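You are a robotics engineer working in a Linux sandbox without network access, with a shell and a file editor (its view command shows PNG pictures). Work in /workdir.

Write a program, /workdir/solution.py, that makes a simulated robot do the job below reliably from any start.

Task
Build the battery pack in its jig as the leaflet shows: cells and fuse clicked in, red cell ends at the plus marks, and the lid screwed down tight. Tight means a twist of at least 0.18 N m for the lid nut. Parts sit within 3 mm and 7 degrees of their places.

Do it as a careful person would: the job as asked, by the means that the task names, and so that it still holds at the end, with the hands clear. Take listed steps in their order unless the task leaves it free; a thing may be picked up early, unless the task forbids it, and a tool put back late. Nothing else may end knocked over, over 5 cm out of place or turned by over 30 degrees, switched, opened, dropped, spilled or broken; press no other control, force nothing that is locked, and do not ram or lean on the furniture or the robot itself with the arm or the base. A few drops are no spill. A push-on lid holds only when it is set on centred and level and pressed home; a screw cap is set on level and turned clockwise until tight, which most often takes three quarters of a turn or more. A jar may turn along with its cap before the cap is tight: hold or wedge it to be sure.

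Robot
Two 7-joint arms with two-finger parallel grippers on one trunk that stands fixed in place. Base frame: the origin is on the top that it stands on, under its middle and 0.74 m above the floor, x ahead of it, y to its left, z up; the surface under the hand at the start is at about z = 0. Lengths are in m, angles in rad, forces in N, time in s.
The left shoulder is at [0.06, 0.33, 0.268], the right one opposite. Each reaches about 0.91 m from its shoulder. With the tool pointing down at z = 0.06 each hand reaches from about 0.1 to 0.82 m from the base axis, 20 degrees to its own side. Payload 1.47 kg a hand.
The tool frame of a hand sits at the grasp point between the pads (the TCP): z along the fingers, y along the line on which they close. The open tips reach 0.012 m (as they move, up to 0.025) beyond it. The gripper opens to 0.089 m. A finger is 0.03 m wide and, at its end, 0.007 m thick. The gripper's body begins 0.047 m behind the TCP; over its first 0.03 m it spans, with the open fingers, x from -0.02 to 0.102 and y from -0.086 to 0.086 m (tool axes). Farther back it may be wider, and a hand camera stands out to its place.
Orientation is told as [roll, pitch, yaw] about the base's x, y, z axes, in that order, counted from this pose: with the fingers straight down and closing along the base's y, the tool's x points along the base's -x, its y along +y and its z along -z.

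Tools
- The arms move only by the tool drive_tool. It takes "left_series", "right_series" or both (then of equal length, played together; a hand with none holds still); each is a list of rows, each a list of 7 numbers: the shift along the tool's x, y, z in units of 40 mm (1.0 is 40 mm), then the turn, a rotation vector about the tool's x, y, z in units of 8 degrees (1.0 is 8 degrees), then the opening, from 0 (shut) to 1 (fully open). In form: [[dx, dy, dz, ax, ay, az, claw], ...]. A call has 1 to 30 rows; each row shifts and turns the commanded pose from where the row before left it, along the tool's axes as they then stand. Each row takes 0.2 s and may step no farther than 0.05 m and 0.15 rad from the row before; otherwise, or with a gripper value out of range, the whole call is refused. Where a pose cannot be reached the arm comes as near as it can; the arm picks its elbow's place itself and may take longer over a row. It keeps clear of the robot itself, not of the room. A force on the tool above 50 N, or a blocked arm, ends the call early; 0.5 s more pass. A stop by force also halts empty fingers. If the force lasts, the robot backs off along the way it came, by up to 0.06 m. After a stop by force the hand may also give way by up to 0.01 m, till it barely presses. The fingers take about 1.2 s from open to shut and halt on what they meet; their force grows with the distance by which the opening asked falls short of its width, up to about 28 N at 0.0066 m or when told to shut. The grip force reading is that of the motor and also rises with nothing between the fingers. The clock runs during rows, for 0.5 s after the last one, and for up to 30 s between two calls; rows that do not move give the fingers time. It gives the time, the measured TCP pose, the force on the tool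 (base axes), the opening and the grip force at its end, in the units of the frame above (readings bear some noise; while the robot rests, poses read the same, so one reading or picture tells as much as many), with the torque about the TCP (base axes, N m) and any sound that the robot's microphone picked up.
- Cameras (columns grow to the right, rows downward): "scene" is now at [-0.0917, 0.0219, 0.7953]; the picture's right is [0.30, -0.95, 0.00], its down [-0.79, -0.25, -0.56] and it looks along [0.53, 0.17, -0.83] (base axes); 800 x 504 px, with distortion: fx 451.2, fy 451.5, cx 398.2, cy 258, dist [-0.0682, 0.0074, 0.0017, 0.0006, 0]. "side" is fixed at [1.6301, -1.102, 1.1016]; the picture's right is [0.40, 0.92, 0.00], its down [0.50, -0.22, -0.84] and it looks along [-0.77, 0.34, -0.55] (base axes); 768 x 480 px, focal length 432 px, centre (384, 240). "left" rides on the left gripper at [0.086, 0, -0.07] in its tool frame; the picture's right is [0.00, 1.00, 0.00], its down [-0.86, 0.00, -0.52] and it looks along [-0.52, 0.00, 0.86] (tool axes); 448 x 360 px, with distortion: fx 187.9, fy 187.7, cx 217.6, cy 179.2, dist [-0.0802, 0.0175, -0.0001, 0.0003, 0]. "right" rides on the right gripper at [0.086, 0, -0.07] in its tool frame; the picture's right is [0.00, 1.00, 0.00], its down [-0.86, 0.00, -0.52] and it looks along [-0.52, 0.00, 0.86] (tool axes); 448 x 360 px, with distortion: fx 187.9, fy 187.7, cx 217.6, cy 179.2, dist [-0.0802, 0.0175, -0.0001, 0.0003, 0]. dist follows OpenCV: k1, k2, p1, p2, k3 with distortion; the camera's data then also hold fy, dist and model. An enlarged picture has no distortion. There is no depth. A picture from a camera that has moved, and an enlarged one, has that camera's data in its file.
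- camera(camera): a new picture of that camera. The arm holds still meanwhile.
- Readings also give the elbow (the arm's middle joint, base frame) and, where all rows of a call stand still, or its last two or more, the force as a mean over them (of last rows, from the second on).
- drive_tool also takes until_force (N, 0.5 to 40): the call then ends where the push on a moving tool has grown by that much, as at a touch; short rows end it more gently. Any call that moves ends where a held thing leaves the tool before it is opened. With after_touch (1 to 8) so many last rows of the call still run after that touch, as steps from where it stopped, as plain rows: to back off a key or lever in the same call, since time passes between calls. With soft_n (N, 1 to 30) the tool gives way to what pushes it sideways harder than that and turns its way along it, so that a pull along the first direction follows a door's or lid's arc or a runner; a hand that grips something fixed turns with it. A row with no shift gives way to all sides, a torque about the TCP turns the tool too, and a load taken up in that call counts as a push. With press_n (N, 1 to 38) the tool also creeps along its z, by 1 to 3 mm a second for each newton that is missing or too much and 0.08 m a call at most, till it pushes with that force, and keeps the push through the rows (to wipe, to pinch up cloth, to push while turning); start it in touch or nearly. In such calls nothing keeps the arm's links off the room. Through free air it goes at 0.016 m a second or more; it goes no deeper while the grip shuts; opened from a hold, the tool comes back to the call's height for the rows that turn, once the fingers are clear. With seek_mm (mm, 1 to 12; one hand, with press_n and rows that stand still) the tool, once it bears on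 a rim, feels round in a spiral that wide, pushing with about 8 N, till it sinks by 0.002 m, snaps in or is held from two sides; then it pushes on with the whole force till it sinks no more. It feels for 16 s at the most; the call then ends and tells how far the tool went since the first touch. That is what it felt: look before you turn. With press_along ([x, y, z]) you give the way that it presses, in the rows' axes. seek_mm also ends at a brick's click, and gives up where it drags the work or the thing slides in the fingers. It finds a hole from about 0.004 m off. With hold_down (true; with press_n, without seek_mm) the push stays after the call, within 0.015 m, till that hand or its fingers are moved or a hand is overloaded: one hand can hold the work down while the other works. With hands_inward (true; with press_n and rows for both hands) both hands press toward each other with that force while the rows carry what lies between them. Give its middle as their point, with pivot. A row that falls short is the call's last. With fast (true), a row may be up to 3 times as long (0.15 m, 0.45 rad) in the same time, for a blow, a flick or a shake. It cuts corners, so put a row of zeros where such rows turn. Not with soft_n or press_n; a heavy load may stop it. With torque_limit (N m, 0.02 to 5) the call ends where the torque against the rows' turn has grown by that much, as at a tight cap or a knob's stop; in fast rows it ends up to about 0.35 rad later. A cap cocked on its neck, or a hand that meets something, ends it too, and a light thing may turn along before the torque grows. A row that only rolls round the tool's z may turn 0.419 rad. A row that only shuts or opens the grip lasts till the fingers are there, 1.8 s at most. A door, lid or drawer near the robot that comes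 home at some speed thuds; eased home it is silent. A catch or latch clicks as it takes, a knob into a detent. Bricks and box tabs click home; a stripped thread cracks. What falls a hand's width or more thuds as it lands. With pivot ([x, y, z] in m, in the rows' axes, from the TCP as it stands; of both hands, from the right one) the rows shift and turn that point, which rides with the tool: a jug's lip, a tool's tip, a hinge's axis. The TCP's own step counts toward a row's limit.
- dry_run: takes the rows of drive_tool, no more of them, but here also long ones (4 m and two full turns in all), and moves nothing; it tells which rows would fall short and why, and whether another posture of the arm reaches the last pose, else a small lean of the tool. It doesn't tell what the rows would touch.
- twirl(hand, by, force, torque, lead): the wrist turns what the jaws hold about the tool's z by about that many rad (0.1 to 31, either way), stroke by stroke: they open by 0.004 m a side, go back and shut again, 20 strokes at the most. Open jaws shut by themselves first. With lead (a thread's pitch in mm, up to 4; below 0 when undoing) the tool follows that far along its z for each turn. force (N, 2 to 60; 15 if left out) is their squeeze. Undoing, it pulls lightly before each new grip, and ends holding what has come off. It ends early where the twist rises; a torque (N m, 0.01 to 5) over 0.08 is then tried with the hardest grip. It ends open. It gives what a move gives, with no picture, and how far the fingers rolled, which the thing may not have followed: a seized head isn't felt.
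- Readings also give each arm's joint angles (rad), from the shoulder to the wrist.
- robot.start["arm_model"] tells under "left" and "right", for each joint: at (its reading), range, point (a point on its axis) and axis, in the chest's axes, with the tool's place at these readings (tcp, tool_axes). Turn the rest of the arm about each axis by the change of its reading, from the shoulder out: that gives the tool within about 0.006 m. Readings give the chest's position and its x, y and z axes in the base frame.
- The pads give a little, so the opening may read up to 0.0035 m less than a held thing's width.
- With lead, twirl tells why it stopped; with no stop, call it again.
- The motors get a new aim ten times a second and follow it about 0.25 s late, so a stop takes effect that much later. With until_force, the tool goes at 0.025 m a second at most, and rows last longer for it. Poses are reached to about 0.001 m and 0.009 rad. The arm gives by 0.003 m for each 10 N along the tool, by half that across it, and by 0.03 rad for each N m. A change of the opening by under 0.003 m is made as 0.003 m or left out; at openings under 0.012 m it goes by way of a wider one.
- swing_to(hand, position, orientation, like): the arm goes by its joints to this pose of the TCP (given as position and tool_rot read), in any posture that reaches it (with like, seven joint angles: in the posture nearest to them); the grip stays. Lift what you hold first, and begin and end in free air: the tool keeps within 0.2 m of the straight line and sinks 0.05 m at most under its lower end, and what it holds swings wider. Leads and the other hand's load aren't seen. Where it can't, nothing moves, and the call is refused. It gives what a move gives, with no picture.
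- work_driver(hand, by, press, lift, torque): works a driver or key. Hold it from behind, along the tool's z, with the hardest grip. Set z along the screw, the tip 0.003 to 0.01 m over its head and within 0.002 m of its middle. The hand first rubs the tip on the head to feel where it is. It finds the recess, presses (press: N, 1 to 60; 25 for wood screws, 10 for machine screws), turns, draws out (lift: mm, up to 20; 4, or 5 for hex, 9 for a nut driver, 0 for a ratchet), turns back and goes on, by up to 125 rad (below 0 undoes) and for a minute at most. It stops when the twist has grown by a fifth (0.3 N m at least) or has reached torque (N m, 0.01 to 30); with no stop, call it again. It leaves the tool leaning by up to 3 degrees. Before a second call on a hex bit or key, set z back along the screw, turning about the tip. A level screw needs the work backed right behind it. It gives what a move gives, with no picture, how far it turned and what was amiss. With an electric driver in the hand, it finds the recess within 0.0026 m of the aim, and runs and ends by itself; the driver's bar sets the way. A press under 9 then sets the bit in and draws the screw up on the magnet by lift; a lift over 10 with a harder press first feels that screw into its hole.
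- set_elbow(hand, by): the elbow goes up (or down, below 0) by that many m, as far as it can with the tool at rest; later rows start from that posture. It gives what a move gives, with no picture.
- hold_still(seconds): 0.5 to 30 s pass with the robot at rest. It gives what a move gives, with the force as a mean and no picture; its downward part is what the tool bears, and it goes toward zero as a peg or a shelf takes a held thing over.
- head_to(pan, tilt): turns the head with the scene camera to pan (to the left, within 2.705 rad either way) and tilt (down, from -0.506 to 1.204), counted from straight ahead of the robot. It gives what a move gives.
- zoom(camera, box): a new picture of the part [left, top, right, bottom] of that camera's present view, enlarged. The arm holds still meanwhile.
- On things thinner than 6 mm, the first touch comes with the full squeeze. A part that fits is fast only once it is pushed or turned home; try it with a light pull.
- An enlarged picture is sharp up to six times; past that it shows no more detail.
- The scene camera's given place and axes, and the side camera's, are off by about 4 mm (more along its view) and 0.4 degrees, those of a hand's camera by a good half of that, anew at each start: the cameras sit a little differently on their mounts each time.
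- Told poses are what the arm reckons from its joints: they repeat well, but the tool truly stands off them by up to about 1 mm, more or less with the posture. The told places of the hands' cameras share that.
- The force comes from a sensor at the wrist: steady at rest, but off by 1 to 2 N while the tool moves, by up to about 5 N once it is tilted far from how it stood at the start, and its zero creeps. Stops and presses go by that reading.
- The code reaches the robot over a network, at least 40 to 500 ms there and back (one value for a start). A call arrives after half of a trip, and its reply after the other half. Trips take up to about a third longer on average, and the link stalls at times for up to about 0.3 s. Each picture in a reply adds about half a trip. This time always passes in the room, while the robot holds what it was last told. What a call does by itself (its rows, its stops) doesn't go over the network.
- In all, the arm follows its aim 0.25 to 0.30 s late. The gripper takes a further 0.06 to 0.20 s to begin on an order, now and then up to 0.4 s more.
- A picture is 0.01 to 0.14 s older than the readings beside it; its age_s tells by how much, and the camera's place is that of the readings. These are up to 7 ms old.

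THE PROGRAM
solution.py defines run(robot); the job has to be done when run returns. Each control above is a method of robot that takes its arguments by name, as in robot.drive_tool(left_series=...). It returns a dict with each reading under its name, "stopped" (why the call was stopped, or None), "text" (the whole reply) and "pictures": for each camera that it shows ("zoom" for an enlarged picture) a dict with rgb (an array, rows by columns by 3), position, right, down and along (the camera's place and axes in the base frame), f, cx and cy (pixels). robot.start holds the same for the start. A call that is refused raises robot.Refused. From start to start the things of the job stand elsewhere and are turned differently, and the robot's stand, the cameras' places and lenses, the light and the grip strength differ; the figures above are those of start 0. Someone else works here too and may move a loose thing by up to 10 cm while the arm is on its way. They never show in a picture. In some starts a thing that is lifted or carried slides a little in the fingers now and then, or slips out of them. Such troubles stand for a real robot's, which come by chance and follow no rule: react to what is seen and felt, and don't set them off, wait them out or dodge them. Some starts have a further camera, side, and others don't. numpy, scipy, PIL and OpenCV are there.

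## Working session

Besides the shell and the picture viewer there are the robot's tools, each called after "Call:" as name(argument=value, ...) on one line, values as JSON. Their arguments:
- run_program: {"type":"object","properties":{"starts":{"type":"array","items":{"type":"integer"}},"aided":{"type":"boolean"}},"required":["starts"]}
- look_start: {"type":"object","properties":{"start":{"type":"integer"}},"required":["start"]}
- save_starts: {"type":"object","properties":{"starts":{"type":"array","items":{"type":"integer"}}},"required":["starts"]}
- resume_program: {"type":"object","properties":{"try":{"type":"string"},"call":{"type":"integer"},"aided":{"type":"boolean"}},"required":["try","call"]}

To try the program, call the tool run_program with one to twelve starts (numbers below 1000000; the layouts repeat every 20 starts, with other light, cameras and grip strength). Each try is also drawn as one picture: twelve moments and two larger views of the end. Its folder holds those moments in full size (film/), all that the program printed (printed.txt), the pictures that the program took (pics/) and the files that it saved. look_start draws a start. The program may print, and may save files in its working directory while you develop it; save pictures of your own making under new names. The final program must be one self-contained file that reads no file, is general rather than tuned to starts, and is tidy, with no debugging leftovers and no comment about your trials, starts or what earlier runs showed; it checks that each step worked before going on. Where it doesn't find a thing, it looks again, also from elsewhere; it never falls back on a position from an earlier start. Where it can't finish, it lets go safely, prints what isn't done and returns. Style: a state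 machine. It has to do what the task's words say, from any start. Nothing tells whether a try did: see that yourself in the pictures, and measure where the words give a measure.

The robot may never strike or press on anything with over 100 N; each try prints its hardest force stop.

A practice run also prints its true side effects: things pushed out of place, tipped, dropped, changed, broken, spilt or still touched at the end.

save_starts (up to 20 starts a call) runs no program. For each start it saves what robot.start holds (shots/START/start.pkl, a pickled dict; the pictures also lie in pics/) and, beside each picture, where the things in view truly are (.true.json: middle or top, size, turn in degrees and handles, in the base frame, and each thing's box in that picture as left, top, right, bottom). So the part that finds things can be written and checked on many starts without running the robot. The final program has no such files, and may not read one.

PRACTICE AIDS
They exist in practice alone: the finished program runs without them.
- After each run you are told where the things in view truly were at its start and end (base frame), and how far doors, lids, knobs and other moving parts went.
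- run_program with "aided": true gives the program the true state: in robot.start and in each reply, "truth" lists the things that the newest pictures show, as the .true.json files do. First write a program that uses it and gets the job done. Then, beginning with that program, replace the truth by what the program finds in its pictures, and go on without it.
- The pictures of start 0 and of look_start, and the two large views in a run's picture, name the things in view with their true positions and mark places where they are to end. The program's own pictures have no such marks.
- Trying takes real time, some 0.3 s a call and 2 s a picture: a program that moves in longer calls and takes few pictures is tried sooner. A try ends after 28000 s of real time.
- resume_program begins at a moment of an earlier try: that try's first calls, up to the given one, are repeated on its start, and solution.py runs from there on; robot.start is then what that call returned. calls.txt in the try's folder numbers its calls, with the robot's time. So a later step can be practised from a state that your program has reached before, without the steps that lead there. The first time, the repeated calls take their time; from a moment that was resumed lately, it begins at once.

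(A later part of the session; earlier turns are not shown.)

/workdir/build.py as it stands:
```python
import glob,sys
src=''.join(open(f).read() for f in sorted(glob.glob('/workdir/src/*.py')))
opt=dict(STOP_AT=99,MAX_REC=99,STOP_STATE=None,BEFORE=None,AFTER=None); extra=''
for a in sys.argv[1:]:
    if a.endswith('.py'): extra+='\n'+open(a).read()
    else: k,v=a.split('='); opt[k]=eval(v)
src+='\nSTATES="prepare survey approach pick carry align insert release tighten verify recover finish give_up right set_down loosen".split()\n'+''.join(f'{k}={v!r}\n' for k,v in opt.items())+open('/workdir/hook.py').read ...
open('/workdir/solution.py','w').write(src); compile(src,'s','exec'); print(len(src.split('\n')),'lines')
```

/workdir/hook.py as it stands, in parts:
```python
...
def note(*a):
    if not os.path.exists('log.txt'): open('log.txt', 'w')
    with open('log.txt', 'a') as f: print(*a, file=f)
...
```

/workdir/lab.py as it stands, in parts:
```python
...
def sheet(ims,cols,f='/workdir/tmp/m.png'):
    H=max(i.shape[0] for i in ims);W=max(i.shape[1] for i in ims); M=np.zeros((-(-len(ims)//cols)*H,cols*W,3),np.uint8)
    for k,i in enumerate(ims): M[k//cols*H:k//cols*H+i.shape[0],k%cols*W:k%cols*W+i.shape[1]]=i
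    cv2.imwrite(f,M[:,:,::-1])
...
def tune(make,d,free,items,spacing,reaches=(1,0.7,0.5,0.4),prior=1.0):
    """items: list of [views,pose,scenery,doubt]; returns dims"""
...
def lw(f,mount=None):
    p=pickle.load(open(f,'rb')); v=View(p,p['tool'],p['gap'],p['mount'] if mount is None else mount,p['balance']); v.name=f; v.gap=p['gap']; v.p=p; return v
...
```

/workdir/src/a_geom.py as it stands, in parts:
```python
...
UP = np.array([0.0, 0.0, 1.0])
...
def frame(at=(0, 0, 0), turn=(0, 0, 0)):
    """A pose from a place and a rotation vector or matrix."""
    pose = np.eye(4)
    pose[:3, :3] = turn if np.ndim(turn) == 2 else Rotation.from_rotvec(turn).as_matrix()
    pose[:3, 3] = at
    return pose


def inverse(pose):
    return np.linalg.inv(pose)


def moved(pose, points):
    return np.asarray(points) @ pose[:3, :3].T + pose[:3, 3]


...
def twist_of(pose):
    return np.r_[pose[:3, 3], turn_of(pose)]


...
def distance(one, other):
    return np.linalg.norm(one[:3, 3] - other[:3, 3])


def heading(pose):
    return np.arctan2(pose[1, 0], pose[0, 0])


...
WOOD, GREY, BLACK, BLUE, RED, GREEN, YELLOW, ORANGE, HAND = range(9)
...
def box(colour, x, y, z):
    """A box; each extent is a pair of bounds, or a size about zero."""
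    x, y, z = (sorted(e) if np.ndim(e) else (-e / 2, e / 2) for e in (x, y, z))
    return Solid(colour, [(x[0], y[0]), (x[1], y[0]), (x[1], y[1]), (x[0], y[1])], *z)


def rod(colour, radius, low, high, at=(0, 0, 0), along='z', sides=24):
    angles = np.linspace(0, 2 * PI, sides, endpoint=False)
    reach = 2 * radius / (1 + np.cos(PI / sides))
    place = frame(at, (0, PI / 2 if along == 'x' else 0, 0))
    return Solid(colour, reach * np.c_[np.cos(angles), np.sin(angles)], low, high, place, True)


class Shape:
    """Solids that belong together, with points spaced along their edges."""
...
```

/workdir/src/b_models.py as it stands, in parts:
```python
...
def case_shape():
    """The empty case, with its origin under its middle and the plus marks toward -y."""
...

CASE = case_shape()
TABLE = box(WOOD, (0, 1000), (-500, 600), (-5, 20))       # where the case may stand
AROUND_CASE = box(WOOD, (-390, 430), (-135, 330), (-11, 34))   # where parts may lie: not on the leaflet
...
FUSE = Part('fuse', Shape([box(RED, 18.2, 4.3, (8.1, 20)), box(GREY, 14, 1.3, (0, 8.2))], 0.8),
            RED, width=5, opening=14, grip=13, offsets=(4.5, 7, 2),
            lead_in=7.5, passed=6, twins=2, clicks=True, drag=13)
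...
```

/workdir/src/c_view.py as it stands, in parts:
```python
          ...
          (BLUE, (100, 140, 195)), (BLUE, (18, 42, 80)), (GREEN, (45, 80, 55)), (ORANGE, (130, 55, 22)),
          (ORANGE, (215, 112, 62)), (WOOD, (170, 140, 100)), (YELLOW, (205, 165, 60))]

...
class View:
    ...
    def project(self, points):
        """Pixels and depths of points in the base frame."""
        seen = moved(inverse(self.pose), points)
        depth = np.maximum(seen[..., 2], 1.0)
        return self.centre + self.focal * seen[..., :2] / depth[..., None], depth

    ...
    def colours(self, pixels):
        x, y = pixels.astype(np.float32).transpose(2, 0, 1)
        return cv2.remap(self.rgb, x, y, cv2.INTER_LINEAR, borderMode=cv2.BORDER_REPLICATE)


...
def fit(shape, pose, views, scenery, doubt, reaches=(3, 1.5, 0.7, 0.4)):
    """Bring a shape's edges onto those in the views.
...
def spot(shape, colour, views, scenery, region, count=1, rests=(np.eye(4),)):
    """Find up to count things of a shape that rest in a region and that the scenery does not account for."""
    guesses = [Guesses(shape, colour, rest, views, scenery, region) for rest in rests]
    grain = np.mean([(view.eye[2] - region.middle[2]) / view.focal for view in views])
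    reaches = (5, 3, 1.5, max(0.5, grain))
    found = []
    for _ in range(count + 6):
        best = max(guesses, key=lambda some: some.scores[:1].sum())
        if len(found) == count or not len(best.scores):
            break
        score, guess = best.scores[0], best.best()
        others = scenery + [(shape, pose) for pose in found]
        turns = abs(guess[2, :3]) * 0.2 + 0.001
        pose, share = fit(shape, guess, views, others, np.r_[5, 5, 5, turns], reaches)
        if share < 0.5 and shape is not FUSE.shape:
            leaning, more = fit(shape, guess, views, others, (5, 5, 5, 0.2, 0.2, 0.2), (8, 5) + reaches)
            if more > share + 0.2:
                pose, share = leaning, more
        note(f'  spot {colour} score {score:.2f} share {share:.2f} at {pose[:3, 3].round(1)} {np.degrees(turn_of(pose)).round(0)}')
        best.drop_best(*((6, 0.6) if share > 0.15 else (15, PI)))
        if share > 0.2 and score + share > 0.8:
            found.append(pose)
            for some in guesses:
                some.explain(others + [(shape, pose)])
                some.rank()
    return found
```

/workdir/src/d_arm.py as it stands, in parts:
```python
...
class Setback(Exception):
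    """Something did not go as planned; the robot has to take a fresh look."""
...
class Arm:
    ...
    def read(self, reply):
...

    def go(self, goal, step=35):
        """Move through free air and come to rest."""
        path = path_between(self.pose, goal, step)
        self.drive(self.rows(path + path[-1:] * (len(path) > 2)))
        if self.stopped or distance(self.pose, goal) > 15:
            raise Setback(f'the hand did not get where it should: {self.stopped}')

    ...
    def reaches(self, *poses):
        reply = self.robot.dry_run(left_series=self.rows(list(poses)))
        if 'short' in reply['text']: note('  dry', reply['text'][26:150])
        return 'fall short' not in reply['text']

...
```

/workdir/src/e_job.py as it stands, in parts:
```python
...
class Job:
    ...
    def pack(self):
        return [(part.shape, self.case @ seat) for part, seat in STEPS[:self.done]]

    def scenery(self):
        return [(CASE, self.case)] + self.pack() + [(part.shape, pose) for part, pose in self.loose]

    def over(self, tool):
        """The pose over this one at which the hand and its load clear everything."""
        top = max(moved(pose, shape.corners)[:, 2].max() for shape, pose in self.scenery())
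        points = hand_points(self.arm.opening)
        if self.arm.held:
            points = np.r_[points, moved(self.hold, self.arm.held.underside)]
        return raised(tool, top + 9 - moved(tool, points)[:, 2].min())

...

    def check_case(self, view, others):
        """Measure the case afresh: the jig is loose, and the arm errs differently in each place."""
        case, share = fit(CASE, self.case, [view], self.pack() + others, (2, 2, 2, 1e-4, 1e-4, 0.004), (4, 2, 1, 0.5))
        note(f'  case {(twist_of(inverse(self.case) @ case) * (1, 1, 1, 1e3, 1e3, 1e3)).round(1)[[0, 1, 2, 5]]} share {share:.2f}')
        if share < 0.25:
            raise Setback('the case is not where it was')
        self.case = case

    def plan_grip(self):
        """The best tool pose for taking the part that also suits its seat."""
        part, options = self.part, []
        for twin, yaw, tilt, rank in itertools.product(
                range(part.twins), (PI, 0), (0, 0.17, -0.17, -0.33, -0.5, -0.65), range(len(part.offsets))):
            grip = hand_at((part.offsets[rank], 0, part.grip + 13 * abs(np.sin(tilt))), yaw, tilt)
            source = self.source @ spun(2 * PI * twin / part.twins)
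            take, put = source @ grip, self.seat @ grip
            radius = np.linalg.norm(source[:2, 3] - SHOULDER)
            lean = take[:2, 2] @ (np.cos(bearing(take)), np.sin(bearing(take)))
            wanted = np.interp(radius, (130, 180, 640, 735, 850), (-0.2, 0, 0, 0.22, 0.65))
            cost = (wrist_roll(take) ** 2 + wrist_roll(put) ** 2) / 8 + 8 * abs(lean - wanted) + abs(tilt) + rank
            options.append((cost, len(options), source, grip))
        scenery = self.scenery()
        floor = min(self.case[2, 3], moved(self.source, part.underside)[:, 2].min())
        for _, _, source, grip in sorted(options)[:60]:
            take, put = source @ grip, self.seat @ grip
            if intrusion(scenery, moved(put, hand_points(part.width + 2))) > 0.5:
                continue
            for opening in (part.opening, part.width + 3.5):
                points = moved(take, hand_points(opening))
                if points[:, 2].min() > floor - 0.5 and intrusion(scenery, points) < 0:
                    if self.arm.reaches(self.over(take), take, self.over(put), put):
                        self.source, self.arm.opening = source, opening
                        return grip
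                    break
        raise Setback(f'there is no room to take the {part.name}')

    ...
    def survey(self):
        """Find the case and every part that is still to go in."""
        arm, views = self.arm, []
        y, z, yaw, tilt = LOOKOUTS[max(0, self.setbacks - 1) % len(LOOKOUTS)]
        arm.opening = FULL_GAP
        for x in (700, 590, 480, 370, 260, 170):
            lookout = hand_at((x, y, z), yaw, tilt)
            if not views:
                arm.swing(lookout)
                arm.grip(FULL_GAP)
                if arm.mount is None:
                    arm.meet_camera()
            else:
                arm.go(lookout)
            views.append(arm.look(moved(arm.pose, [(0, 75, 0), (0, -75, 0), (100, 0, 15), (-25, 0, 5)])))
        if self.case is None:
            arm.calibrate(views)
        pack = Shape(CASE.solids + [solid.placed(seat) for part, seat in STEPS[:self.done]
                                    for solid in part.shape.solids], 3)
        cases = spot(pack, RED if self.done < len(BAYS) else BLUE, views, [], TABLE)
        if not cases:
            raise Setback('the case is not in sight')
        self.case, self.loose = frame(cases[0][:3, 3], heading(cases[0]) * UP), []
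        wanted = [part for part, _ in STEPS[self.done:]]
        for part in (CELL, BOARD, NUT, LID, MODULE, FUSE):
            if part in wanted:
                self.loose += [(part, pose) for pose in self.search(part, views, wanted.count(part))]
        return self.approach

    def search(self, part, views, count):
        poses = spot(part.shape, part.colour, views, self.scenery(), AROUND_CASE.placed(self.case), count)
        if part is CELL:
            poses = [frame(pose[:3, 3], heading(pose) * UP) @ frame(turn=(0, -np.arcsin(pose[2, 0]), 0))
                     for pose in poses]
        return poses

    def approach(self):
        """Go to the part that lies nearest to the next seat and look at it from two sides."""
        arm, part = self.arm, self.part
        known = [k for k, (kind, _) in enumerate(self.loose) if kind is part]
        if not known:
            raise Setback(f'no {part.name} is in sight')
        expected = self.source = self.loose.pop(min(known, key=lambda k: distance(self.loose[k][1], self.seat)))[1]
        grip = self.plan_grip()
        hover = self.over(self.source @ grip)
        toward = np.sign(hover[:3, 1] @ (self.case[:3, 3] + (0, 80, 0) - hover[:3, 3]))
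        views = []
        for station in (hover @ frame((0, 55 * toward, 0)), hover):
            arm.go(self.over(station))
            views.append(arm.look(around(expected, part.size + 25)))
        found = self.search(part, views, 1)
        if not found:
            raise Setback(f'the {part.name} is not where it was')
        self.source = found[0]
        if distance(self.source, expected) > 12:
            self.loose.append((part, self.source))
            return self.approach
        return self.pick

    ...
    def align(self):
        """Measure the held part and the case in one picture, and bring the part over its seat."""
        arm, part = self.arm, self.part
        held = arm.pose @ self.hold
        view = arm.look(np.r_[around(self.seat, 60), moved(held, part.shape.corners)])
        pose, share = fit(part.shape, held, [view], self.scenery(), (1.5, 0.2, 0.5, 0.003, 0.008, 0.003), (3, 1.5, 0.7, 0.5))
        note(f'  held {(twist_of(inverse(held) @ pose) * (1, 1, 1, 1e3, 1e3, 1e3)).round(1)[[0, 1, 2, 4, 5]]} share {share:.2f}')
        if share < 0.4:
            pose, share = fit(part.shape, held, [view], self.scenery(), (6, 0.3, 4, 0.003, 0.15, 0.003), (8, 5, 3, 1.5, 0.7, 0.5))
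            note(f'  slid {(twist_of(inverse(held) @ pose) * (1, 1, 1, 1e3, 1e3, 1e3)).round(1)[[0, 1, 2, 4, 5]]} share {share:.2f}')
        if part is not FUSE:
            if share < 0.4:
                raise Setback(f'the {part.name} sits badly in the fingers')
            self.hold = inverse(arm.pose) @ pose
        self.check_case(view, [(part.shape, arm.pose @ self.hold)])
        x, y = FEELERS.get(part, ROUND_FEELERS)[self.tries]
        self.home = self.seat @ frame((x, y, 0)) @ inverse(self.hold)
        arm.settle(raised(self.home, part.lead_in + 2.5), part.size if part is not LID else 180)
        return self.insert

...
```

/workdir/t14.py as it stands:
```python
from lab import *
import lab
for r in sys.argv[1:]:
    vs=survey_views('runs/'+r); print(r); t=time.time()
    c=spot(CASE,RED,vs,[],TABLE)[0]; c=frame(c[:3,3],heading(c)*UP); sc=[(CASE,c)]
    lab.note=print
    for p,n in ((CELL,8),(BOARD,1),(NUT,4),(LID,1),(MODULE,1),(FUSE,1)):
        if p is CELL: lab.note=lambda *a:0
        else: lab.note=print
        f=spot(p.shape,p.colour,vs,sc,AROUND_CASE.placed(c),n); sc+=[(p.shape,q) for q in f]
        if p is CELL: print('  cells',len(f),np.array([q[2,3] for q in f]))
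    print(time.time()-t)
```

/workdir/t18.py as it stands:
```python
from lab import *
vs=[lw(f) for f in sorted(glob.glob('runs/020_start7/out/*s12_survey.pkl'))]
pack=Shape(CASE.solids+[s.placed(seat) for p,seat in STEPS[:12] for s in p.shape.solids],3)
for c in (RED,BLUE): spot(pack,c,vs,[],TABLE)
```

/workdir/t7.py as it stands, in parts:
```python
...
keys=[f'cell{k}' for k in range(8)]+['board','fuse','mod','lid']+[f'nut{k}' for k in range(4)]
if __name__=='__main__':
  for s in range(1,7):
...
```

```bash
cd /workdir; cut -c1-170 runs/021_start7/log.txt; tail -4 runs/021_start7/calls.txt; ls runs/021_start7/out/*.jpg | xargs -n1 basename | tr '\n' ' '
```

```text
  case [-0.  -0.   0.5  0.3] share 0.43
  stands [ 0.1 -0.  -2.3] share 0.78
step 12 lid done
[approach step 13 t=0 call 2]
  spot 7 score 0.79 share 0.83 at [242.3 264.4   8.3] [   0.    0. -119.]
  picked [ 0.4  0.6 -0.5] gap 24.8 q [ 0.8 -0.7 -0.8  3.2 -0.8  0.7  0.3]
  held [-0.8  0.  -0.6 -0.2  0. ] share 0.63
  case [ 0.1  0.7 -0.2 -0.2] share 0.62
  in 6.3:0 4.2:1 4.2:7 [-0.3  0.4] False
  case [0.1 0.8 0.7 2.6] share 0.62
  stands [-0.9 -0.2  2.9] share 0.80
  twirl : 19.722 strokes: 7 [-0.1  1.3 -3.8]
  twirl : 5.62 strokes: 4 stopped: the twist at the wrist rose to the torque asked for [-0.3  0.7 -4.9]
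  case [-0.1  0.4  0.5 -1.8] share 0.62
  stands [-0.9 -0.1 -1.2] share 0.76
step 13 nut done
[approach step 14 t=738 call 50]
  dry : row 2 (row 2: the arm would meet the robot's body; short by 0.01 m and 0.0 rad; another posture of the arm reaches the las
  dry : row 2 (row 2: the arm would meet the robot's body; short by 0.01 m and 0.0 rad; another posture of the arm reaches the las
  dry : row 2 (row 2: the arm would meet the robot's body; short by 0.01 m and 0.0 rad; another posture of the arm reaches the las
  dry : row 2 (row 2: the arm would meet the robot's body; short by 0.01 m and 0.0 rad; another posture of the arm reaches the las
  dry : row 2 (row 2: the arm would meet the robot's body; short by 0.01 m and 0.0 rad; another posture of the arm reaches the las
  dry : row 2 (row 2: the arm would meet the robot's body; short by 0.01 m and 0.0 rad; another posture of the arm reaches the las
  dry : row 2 (row 2: the arm would meet the robot's body; short by 0.01 m and 0.0 rad; another posture of the arm reaches the las
  dry : row 2 (row 2: the arm would meet the robot's body; short by 0.01 m and 0.0 rad; another posture of the arm reaches the las
  dry : row 2 (row 2: the arm would meet the robot's body; short by 0.01 m and 0.0 rad; another posture of the arm reaches the las
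  dry : row 2 (row 2: the arm would meet the robot's body; short by 0.01 m and 0.0 rad; another posture of the arm reaches the las
  dry : row 2 (row 2: the arm would meet the robot's body; short by 0.01 m and 0.0 rad; another posture of the arm reaches the las
  dry : row 2 (row 2: the arm would meet the robot's body; short by 0.008 m and 0.0 rad; another posture of the arm reaches the la
  dry : row 2 (row 2: the arm would meet the robot's body; short by 0.008 m and 0.0 rad; another posture of the arm reaches the la
  dry : row 2 (row 2: the arm would meet the robot's body; short by 0.005 m and 0.0 rad; another posture of the arm reaches the la
  dry : row 2 (row 2: the arm would meet the robot's body; short by 0.005 m and 0.0 rad; another posture of the arm reaches the la
  dry : row 2 (row 2: the arm would meet the robot's body; short by 0.01 m and 0.0 rad; another posture of the arm reaches the las
  dry : row 2 (row 2: the arm would meet the robot's body; short by 0.01 m and 0.0 rad; another posture of the arm reaches the las
  spot 7 score 0.79 share 0.86 at [241.7 329.7   8.2] [  0.   0. -27.]
  picked [-0.6  0.9  0.5] gap 25.9 q [ 0.7 -1.2 -1.3  3.2 -1.3  1.2  0.7]
  held [-0.6  0.  -0.4  0.2 -0.1] share 0.60
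  case [-1.2 -2.1 -0.2 -2.6] share 0.49
  in 6.0:-0 4.2:0 4.2:3 4.2:5 [0.3 0. ] False
  case [-0.1  0.2  0.4 -3.5] share 0.46
  stands [0.6 0.2 3.7] share 0.68
  twirl : 19.199 strokes: 7 [ 1.   0.7 -2.4]
  twirl : 6.318 strokes: 5 stopped: the twist at the wrist rose to the torque asked for [ 1.   1.1 -2.6]
  case [-0.8  0.5 -1.7  3.2] share 0.46
  stands [ 0.8  0.4 -0.9] share 0.71
step 14 nut done
[approach step 15 t=913 call 114]
  spot 7 score 0.74 share 0.80 at [180.4 264.7   8.4] [   0.    0. -147.]
  picked [-0.1 -0.4  0.5] gap 25.6 q [ 1.2 -1.1 -1.1  3.2 -1.   1.3  0.6]
  held [-0.7  0.  -0.7  0.3 -0. ] share 0.68
  case [1.  0.4 1.5 0.4] share 0.37
  in 6.4:-0 4.4:-0 4.4:4 [-0.  -0.4] False
  case [ 0.3  0.1  0.3 -1.1] share 0.45
  stands [ 0.5 -0.2  3.8] share 0.82
  twirl : 19.199 strokes: 7 [ 0.4 -0.4 -2.2]
  twirl : 5.637 strokes: 4 stopped: the twist at the wrist rose to the torque asked for [-0.  -0.3 -2.5]
  case [-0.7  0.  -1.5  2.1] share 0.46
  stands [ 0.4 -0.3 -0.5] share 0.84
step 15 nut done
[approach step 16 t=1078 call 165]
  dry : row 2 (row 2: joint 2, 4 at its end (1 is at the shoulder); short by 0.004 m and 0.0 rad; another posture of the arm reach
  dry : row 2 (row 2: joint 2, 4 at its end (1 is at the shoulder); short by 0.005 m and 0.0 rad; another posture of the arm reach
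  dry : row 2 (row 2: joint 2, 4 at its end (1 is at the shoulder); short by 0.011 m and 0.0 rad; another posture of the arm reach
  dry : row 2 (row 2: joint 2, 4 at its end (1 is at the shoulder); short by 0.017 m and 0.0 rad; another posture of the arm reach
  dry : row 3, 4 (row 3: the arm would meet the robot's body; short by 0.235 m and 2.059 rad; another posture of the arm reaches t
  dry : row 2 (row 2: joint 2, 4 at its end (1 is at the shoulder); short by 0.04 m and 0.0 rad; another posture of the arm reache
  dry : row 2 (row 2: joint 4, 7 at its end (1 is at the shoulder); short by 0.011 m and 0.0 rad; another posture of the arm reach
  dry : row 2 (row 2: joint 2, 4 at its end (1 is at the shoulder); short by 0.004 m and 0.0 rad; another posture of the arm reach
  dry : row 2 (row 2: joint 2, 4 at its end (1 is at the shoulder); short by 0.005 m and 0.0 rad; another posture of the arm reach
  dry : row 2 (row 2: joint 2, 4 at its end (1 is at the shoulder); short by 0.037 m and 0.0 rad; another posture of the arm reach
  dry : row 3, 4 (row 3: the arm would meet the robot's body; short by 0.254 m and 1.78 rad; another posture of the arm reaches th
  dry : row 2, 3, 4 (row 2: the arm would meet the robot's body; short by 0.014 m and 0.0 rad; another posture of the arm reaches 
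  dry : row 2, 3 (row 2: joint 2, 4 at its end (1 is at the shoulder); short by 0.011 m and 0.0 rad; another posture of the arm re
  dry : row 2 (row 2: joint 2, 4 at its end (1 is at the shoulder); short by 0.017 m and 0.0 rad; another posture of the arm reach
  dry : row 2, 3 (row 2: the arm would meet the robot's body; short by 0.018 m and 0.0 rad; another posture of the arm reaches the
  dry : row 1, 2, 3 (row 1: the arm would meet the robot's body; short by 0.012 m and 0.07 rad; another posture of the arm reaches
  dry : row 1, 2, 3 (row 1: joint 4, 7 at its end (1 is at the shoulder); short by 0.006 m and 0.017 rad; another posture of the a
  dry : row 1, 2, 3 (row 1: the arm would meet the robot's body; short by 0.033 m and 0.192 rad; another posture of the arm reache
  dry : row 1, 2, 3 (row 1: the arm would meet the robot's body; short by 0.03 m and 0.175 rad; another posture of the arm reaches
  dry : row 2, 3 (row 2: joint 2, 4 at its end (1 is at the shoulder); short by 0.04 m and 0.0 rad; another posture of the arm rea
  dry : row 1, 2, 3, 4 (row 1: the arm would meet the robot's body; short by 0.012 m and 0.052 rad; another posture of the arm rea
  dry : row 2, 3 (row 2: the arm would meet the robot's body; short by 0.056 m and 0.0 rad; another posture of the arm reaches the
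  dry : row 1, 2, 3 (row 1: the arm would meet the robot's body; short by 0.017 m and 0.052 rad; another posture of the arm reache
  dry : row 1, 2, 3 (row 1: joint 2, 4 at its end (1 is at the shoulder); short by 0.024 m and 0.0 rad; another posture of the arm
  dry : row 1, 2, 3 (row 1: joint 2, 4 at its end (1 is at the shoulder); short by 0.024 m and 0.017 rad; another posture of the a
  dry : row 2, 3 (row 2: joint 4, 7 at its end (1 is at the shoulder); short by 0.057 m and 0.0 rad; another posture of the arm re
  dry : row 1, 2, 3 (row 1: joint 2, 4 at its end (1 is at the shoulder); short by 0.024 m and 0.017 rad; another posture of the a
  dry : row 1, 2, 3 (row 1: joint 2, 4 at its end (1 is at the shoulder); short by 0.024 m and 0.035 rad; another posture of the a
  dry : row 2, 3 (row 2: the arm would meet the robot's body; short by 0.034 m and 0.0 rad; another posture of the arm reaches the
  dry : row 2, 3, 4 (row 2: joint 2, 4 at its end (1 is at the shoulder); short by 0.04 m and 0.0 rad; another posture of the arm 
  spot 7 score 0.79 share 0.81 at [180.2 329.9   8.3] [ 0. -0. 93.]
  dry : row 1, 2, 3, 4 (row 1: the arm would meet the robot's body; short by 0.006 m and 1.972 rad; another posture of the arm rea
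  dry : row 1, 2, 3, 4 (row 1: the arm would meet the robot's body; short by 0.007 m and 1.623 rad; another posture of the arm rea
  dry : row 1, 2, 3, 4 (row 1: the arm would meet the robot's body; short by 0.004 m and 2.339 rad; another posture of the arm rea
  dry : row 1, 2, 3, 4 (row 1: the arm would meet the robot's body; short by 0.008 m and 1.274 rad; another posture of the arm rea
  dry : row 1, 2, 3, 4 (row 1: the arm would meet the robot's body; short by 0.004 m and 2.705 rad; another posture of the arm rea
  dry : row 3, 4 (row 3: the arm would meet the robot's body; short by 0.255 m and 1.902 rad; another posture of the arm reaches t
  dry : row 1, 2, 3 (row 1: the arm would meet the robot's body; short by 0.006 m and 1.972 rad; another posture of the arm reache
  dry : row 1, 2, 3, 4 (row 1: the arm would meet the robot's body; short by 0.007 m and 1.623 rad; another posture of the arm rea
  dry : row 1, 2, 3, 4 (row 1: the arm would meet the robot's body; short by 0.012 m and 1.745 rad; another posture of the arm rea
  dry : row 1, 2, 3 (row 1: the arm would meet the robot's body; short by 0.004 m and 2.339 rad; another posture of the arm reache
  dry : row 3, 4 (row 3: the arm would meet the robot's body; short by 0.202 m and 1.85 rad; another posture of the arm reaches th
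  dry : row 1, 2, 3, 4 (row 1: the arm would meet the robot's body; short by 0.009 m and 0.925 rad; another posture of the arm rea
  dry : row 2, 3, 4 (row 2: the arm would meet the robot's body; short by 0.053 m and 0.017 rad; another posture of the arm reache
  dry : row 1, 2, 3, 4 (row 1: the arm would meet the robot's body; short by 0.014 m and 1.606 rad; another posture of the arm rea
  dry : row 1, 2, 3 (row 1: the arm would meet the robot's body; short by 0.008 m and 1.274 rad; another posture of the arm reache
  dry : row 1, 2, 3 (row 1: the arm would meet the robot's body; short by 0.003 m and 0.244 rad; another posture of the arm reache
  dry : row 1, 2, 3, 4 (row 1: the arm would meet the robot's body; short by 0.004 m and 2.635 rad; another posture of the arm rea
  dry : row 1, 2, 3, 4 (row 1: the arm would meet the robot's body; short by 0.007 m and 1.03 rad; another posture of the arm reac
  dry : row 1, 2, 3, 4 (row 1: the arm would meet the robot's body; short by 0.008 m and 1.396 rad; another posture of the arm rea
  dry : row 1, 2, 3, 4 (row 1: the arm would meet the robot's body; short by 0.01 m and 1.361 rad; another posture of the arm reac
  dry : row 2, 3 (row 2: joint 2, 4 at its end (1 is at the shoulder); short by 0.031 m and 0.0 rad; another posture of the arm re
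  dry : row 1, 2, 3 (row 1: the arm would meet the robot's body; short by 0.004 m and 2.705 rad; another posture of the arm reache
  dry : row 1, 2, 3, 4 (row 1: the arm would meet the robot's body; short by 0.008 m and 1.972 rad; another posture of the arm rea
  dry : row 1, 2, 3 (row 1: the arm would meet the robot's body; short by 0.005 m and 0.628 rad; another posture of the arm reache
  dry : row 1, 2, 3, 4 (row 1: the arm would meet the robot's body; short by 0.008 m and 1.606 rad; another posture of the arm rea
  dry : row 1, 2, 3, 4 (row 1: the arm would meet the robot's body; short by 0.008 m and 2.356 rad; another posture of the arm rea
  dry : row 3, 4 (row 3: the arm would meet the robot's body; short by 0.246 m and 1.833 rad; another posture of the arm reaches t
  dry : row 1, 2, 3, 4 (row 1: the arm would meet the robot's body; short by 0.007 m and 1.222 rad; another posture of the arm rea
  dry : row 1, 2, 3, 4 (row 1: the arm would meet the robot's body; short by 0.01 m and 1.798 rad; another posture of the arm reac
  dry : row 1, 2, 3, 4 (row 1: the arm would meet the robot's body; short by 0.008 m and 2.723 rad; another posture of the arm rea
  picked [ 0.3  0.4 -0.4] gap 23.9 q [-0.2 -0.6 -0.5  3.2  0.   0.9 -2.5]
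  held [ 0.1  0.1 -0.7 -3.9  0. ] share 0.83
  case [1.  0.6 0.9 0.6] share 0.45
  in 6.0:0 4.0:0 2.6:-0 2.5:6 [0.1 0.2] False
  case [ 0.3  0.  -1.3 -0.5] share 0.46
  stands [0.1 0.3 4.2] share 0.98
  twirl : 19.024 strokes: 7 [-1.   0.1 -4. ]
  twirl : 5.794 strokes: 4 stopped: the twist at the wrist rose to the torque asked for [-0.5  0.4 -5.7]
  case [-0.6 -0.7  0.9 -1. ] share 0.69
  stands [-0.5  0.2 -0.3] share 0.83
step 16 nut done
750 1270.3 s zoom
751 1271.2 s drive_tool
752 1271.4 s zoom
753 1272.5 s drive_tool
000_s12_verify.jpg 001_s13_approach.jpg 002_s13_approach.jpg 003_s13_align.jpg 004_s13_tighten.jpg 005_s13_verify.jpg 006_s14_approach.jpg 007_s14_approach.jpg 008_s14_align.jpg 009_s14_tighten.jpg 010_s14_verify.jpg 011_s15_approach.jpg 012_s15_approach.jpg 013_s15_align.jpg 014_s15_tighten.jpg 015_s15_verify.jpg 016_s16_approach.jpg 017_s16_approach.jpg 018_s16_align.jpg 019_s16_tighten.jpg 020_s16_verify.jpg 021_s17_nests.jpg 022_s17_nests.jpg 023_s17_nests.jpg 024_s17_nests.jpg 025_s17_nests.jpg 
```

View /workdir/runs/021_start7/film.png

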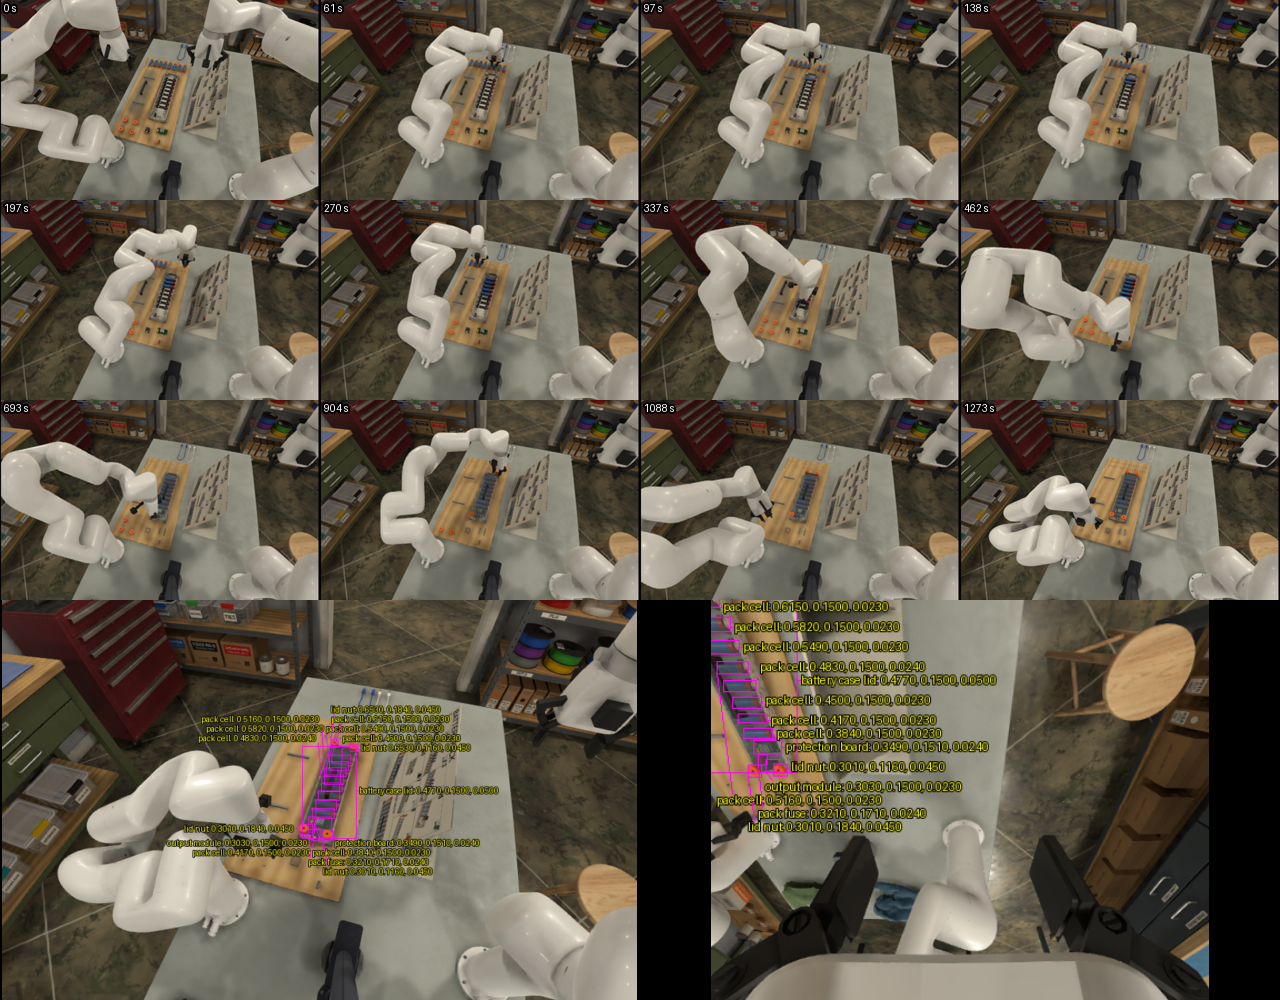

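```bash
cd /workdir; cat > t19.py <<'E'
from lab import *
fs=sorted(glob.glob('runs/021_start7/out/*nests.pkl'))
vs=[lw(f) for f in fs]
case=vs[0].p['case']; print(case[:3,3],heading(case))
def ortho(v,x0,x1,y0,y1,z,sc=5):
    X,Y=np.meshgrid(np.arange(x0,x1,1/sc),np.arange(y1,y0,-1/sc))
    px=v.project(moved(case,np.stack([X,Y,np.full_like(X,z)],-1)))[0]
    im=np.clip(v.colours(px),0,255).astype(np.uint8).copy()
    for x in range(int(np.ceil(x0/10))*10,x1,10): cv2.line(im,((x-x0)*sc,0),((x-x0)*sc,6),(255,255,0)); cv2.putText(im,str(x),((x-x0)*sc-14,18),0,.35,(255,255,255))
    for y in range(int(np.ceil(y0/10))*10,y1,10): cv2.line(im,(0,(y1-y)*sc),(6,(y1-y)*sc),(255,255,0)); cv2.putText(im,str(y),(8,(y1-y)*sc+4),0,.35,(255,255,255))
    return im
if __name__=='__main__':
    sheet([ortho(vs[0],-335,-215,-85,-5,0),ortho(vs[1],-335,-215,-85,-5,0),ortho(vs[2],-320,-200,-5,75,0),ortho(vs[3],-320,-200,-5,75,0),ortho(vs[4],-325,-205,85,165,0)],3)
E
python3 t19.py
```

```text
[477.17 150.21   8.43] 0.0012110684850318197
```

View /workdir/tmp/m.png

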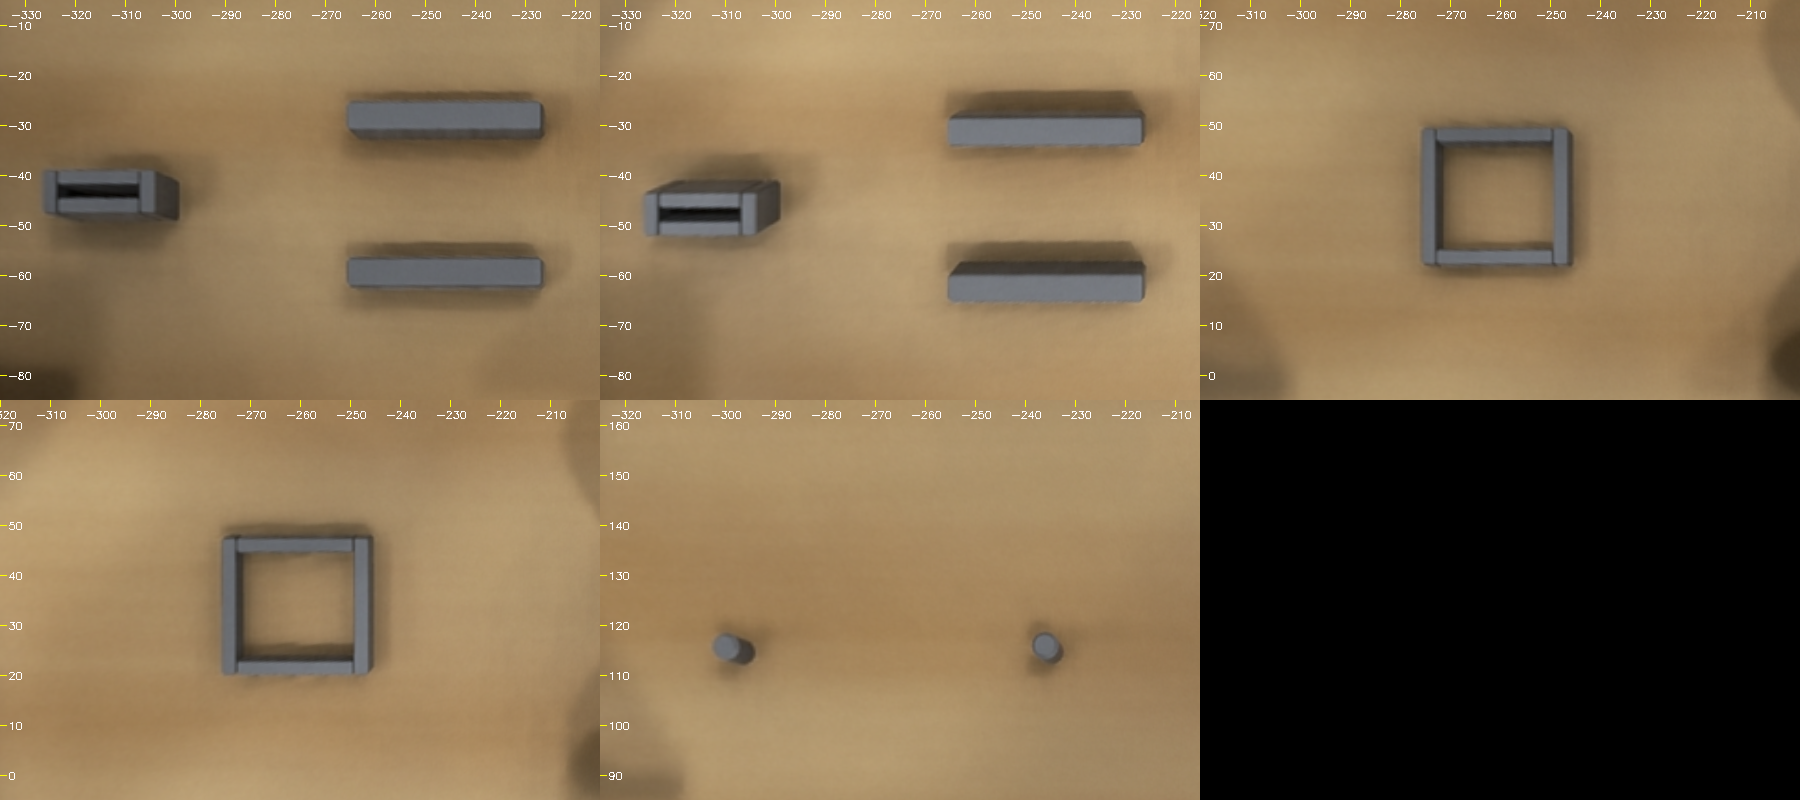

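```bash
cd /workdir; cat > t20.py <<'E'
from t19 import *
import t19
a=[lw(f) for f in sorted(glob.glob('runs/020_start7/out/*s8_approach.pkl'))]
s=[lw(f) for f in sorted(glob.glob('runs/020_start7/out/*s12_survey.pkl'))]
sheet([ortho(a[0],220,320,110,210,0),ortho(a[1],220,320,110,210,0),ortho(s[0],200,340,-110,110,0,2),ortho(s[2],-130,150,80,240,0,2)],4)
E
python3 t20.py
```

```text
[477.17 150.21   8.43] 0.0012110684850318197
```

View /workdir/tmp/m.png

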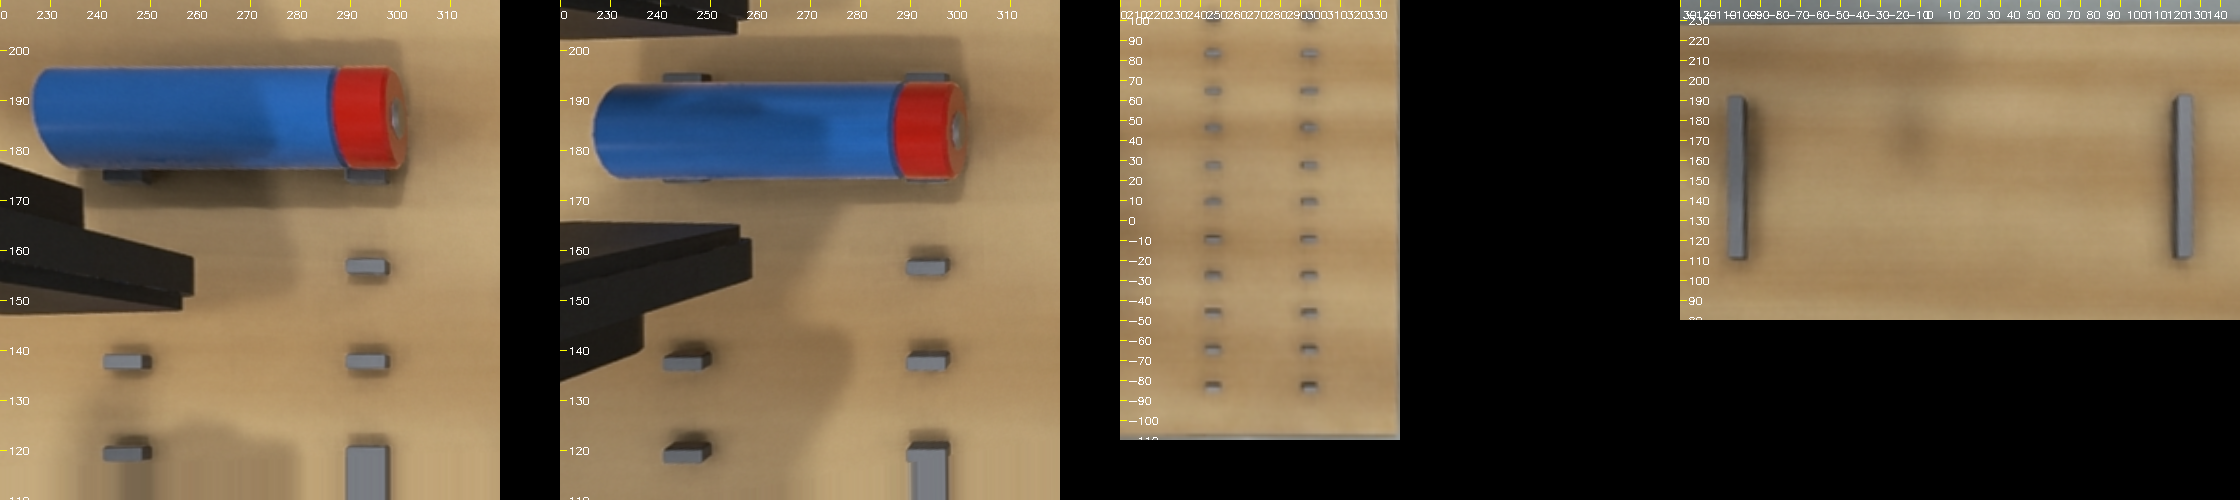

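```bash
cd /workdir; cat > t21.py <<'E'
from lab import *
vs=[lw(f) for f in sorted(glob.glob('runs/021_start7/out/*nests.pkl'))]
a=[lw(f) for f in sorted(glob.glob('runs/020_start7/out/*s[5678]_approach.pkl'))]
s=[lw(f) for f in sorted(glob.glob('runs/020_start7/out/*s12_survey.pkl'))]
case=vs[0].p['case']; D=(1,1,.01,1e-4,1e-4,1e-3)
def T(make,d,views,sc=[]):
    it=[[views,case.copy(),sc,D]]; tune(make,d,list(d),it,1,(2,1,.7,.5),2); print('   ',twist_of(inverse(case)@it[0][1])[:3])
T(lambda d:[box(BLACK,(-310-d['x'],-310+d['x']),(-45-d['y'],-45+d['y']),(0,d['h']))],dict(x=10.5,y=4,h=9),vs[:2])
T(lambda d:[box(BLACK,(-245-d['x'],-245+d['x']),(-45+k*d['a'],-45+k*d['b']),(0,d['h'])) for k in(-1,1)],dict(x=19,a=12,b=18,h=6),vs[:2])
T(lambda d:[b for k in(-1,1) for b in(box(BLACK,(-260-d['x'],-260+d['x']),(35+k*d['a'],35+k*d['y']),(0,d['h'])),box(BLACK,(-260+k*d['b'],-260+k*d['x']),(35-d['y'],35+d['y']),(0,d['h'])))],dict(x=14.5,y=13.5,a=10.5,b=11.5,h=5),vs[2:4])
T(lambda d:[rod(BLACK,d['r'],0,d['h'],(x,115,0),sides=12) for x in(-235,-297)],dict(r=2.5,h=6),vs[4:])
T(lambda d:[box(BLACK,(10+k*d['a'],10+k*d['b']),(150-d['y'],150+d['y']),(0,d['h'])) for k in(-1,1)],dict(a=106,b=114,y=40,h=6),s)
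T(lambda d:[box(BLACK,(270+j*d['a'],270+j*d['b']),(-75+37*n+k*d['c'],-75+37*n+k*d['e']),(0,d['h'])) for k in(-1,1) for j in(-1,1) for n in range(3,7)],dict(a=20,b=28,c=8,e=10.5,h=4),a[-2:])
E
python3 t21.py
```

```text
x=10.41 y=4.13 h=5.64 | med 0.182
    [ 0.34 -0.   -0.  ]
x=18.21 a=12.17 b=18.18 h=9.74 | med 0.263
    [0.62 0.1  0.  ]
x=14.09 y=13.40 a=8.91 b=11.87 h=4.79? | med 0.098
    [ 0.57 -0.16 -0.  ]
r=2.62 h=4.66? | med 0.08
    [ 0.04 -0.19 -0.  ]
a=105.41 b=115.17 y=39.22 h=5.87 | med 0.612
    [-0.19 -0.11 -0.  ]
a=20.09 b=27.49 c=7.44 e=11.29 h=3.83 | med 0.332
    [ 0.32  0.6  -0.  ]
```

```bash
cd /workdir; python3 - <<'E'
s=open('src/b_models.py').read()
s=s.replace('''CASE = case_shape()
''','''def nests_shape():
    """The jig's rails, pegs and chocks that the parts are laid out on, in the case's frame."""
    solids = [box(GREY, (-320.5, -299.5), (-49, -41), (0, 8))]
    for side in (-1, 1):
        solids += [box(GREY, (-264, -226), (-45 + side * 12, -45 + side * 18), (0, 6)),
                   box(GREY, (-274.5, -245.5), (35 + side * 10.5, 35 + side * 13.5), (0, 5)),
                   box(GREY, (-260 + side * 11.5, -260 + side * 14.5), (21.5, 48.5), (0, 5)),
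                   box(GREY, (10 + side * 106, 10 + side * 114), (110, 190), (0, 6))]
        solids += [rod(GREY, 2.5, 0, 6, (-266 + side * 31, y, 0), sides=8) for y in (115, 180)]
        solids += [box(GREY, (x - 4, x + 4), (y + side * 8, y + side * 10.5), (0, 4))
                   for x in (246, 294) for y in range(-75, 200, 37)]
    return Shape(solids, 100)


CASE, NESTS = case_shape(), nests_shape()
''')
open('src/b_models.py','w').write(s)
s=open('src/c_view.py').read()
s=s.replace("(YELLOW, (205, 165, 60))]","(YELLOW, (205, 165, 60)), (BLUE, (80, 100, 140))]")
s=s.replace("        if share < 0.5 and shape is not FUSE.shape:\n","        if share < 0.5:\n")
open('src/c_view.py','w').write(s)
s=open('src/e_job.py').read()
s=s.replace("return [(CASE, self.case)] + self.pack()","return [(CASE, self.case), (NESTS, self.case)] + self.pack()")
s=s.replace("(0, 0.17, -0.17, -0.33, -0.5, -0.65)","(0, 0.17, -0.17, 0.33, -0.33, -0.5, -0.65)")
s=s.replace("(130, 180, 640, 735, 850), (-0.2, 0, 0, 0.22, 0.65)","(120, 180, 220, 640, 735, 850), (-0.33, -0.2, 0, 0, 0.22, 0.65)")
s=s.replace("            arm.go(self.over(station))\n","            arm.go(self.over(station), leeway=60)\n")
open('src/e_job.py','w').write(s)
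s=open('src/d_arm.py').read()
s=s.replace("def go(self, goal, step=35):","def go(self, goal, step=35, leeway=15):").replace("distance(self.pose, goal) > 15","distance(self.pose, goal) > leeway")
open('src/d_arm.py','w').write(s)
E
python3 t18.py; sed -i 's/sc=\[(CASE,c)\]/sc=[(CASE,c),(NESTS,c)]/' t14.py;  python3 t14.py  018_start7 019_start2 019_start5 019_start19 | grep -v "spot 7"
```

```text
  spot 3 score 0.40 share 0.40 at [478.1 149.6   7.7] [-0.  0.  0.]
  spot 3 score 0.16 share 0.28 at [479.  149.5   5.7] [-0.  0.  0.]
018_start7
  spot 4 score 0.82 share 0.60 at [477.  150.4   7.9] [-0.  0.  0.]
  cells 8 [14.32 13.97 15.16 14.7  15.02 14.37 14.53 14.68]
  spot 5 score 0.77 share 0.61 at [232.2 105.5  14.2] [ 0. -0. -0.]
  spot 2 score 0.95 share 0.64 at [486.8 300.4  14.1] [ -0.  -0. 180.]
  spot 2 score 0.75 share 0.35 at [217.5 185.2   8.1] [-0. -0. -0.]
  spot 4 score 0.95 share 0.58 at [167.5 105.9  10.2] [   0.   -0. -179.]
32.34596228599548
019_start2
  spot 4 score 0.86 share 0.47 at [477.5 151.    8.9] [ 0. -0. -0.]
  cells 8 [17.04 16.09 19.21 19.26 17.71 18.41 16.63 16.47]
  spot 5 score 0.63 share 0.40 at [231.8 106.2  12.9] [ 0.  0. -0.]
  spot 2 score 0.78 share 0.53 at [487.6 302.7   9.6] [ -0.  -0. 180.]
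  spot 2 score 0.74 share 0.34 at [217.4 186.6   7.4] [-0.  0. -2.]
  spot 4 score 0.91 share 0.55 at [166.8 106.1   7.2] [   0.    0. -178.]
32.32676863670349
019_start5
  spot 4 score 0.88 share 0.51 at [476.9 150.4   8.3] [-0.  0.  0.]
  cells 8 [18.16 17.42 17.74 16.85 17.14 15.78 16.21 16.94]
  spot 5 score 0.79 share 0.49 at [232.  104.7  14.5] [ 0. -0.  0.]
  spot 2 score 0.95 share 0.52 at [485.9 300.1  15.6] [ 0. -0. -0.]
  spot 2 score 0.71 share 0.33 at [217.5 184.7   9.1] [ 0. -0.  7.]
  spot 4 score 0.92 share 0.66 at [167.3 104.4   7.5] [  0.   0. 180.]
32.632712602615356
019_start19
  spot 4 score 0.82 share 0.51 at [476.6 151.3   8.9] [0. 0. 0.]
  cells 8 [15.63 15.43 14.96 15.62 15.6  16.09 15.59 15.44]
  spot 5 score 0.66 share 0.59 at [232.3 106.7  16.1] [0. 0. 0.]
  spot 2 score 0.94 share 0.53 at [485.8 301.2  16.3] [ -0.  -0. 180.]
  spot 2 score 0.74 share 0.38 at [217.1 185.7   9.8] [-0.  0. -2.]
  spot 4 score 0.94 share 0.76 at [167.5 106.3  10.7] [  0.   0. 179.]
33.41951131820679
```

```bash
cd /workdir; python3 - <<'E'
s=open('src/e_job.py').read()
s=s.replace('''        if not cases:
            raise Setback('the case is not in sight')
        self.case, self.loose = frame(cases[0][:3, 3], heading(cases[0]) * UP), []
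''','''        if cases:
            self.case = frame(cases[0][:3, 3], heading(cases[0]) * UP)
        elif self.case is None:
            raise Setback('the case is not in sight')
        else:
            self.check_case(views, [])
        self.loose = []
''')
s=s.replace("def check_case(self, view, others):","def check_case(self, views, others):").replace("fit(CASE, self.case, [view],","fit(CASE, self.case, views,")
s=s.replace("self.check_case(view, ","self.check_case([view], ")
open('src/e_job.py','w').write(s)
s=open('src/d_arm.py').read()
s=s.replace("note('  dry', reply['text'][26:150])","note('  dry', reply['text'][26:90])")
open('src/d_arm.py','w').write(s)
E
python3 build.py MAX_REC=6
cat > rep.py <<'E'
# usage: rep.py run_prefix : condensed report of setbacks and outliers
import glob,sys,re
for d in sorted(glob.glob(f'/workdir/runs/{sys.argv[1]}*'),key=lambda s:int(s.split('start')[-1])):
    try: L=open(d+'/log.txt').read().split('\n')
    except: continue
    print('==',d.split('/')[-1],'dry',sum(l.startswith('  dry') for l in L),open(d+'/printed.txt').read().strip().split('\n')[-1][:80])
    step=''
    for l in L:
        m=re.match(r'\[\w+ step (\d+)',l)
        if m: step=m.group(1)
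        sh=re.search(r'share ([\d.]+)',l)
        odd=l.startswith(('  !!','  blocked','  slid',"   ['heard")) or (l.startswith(('  held','  stands')) and float(sh.group(1))<0.5) or (l.startswith('  case') and float(sh.group(1))<0.3)
        if odd: print(' ',step,l.strip()[:150])
E
```

```text
1136 lines
```

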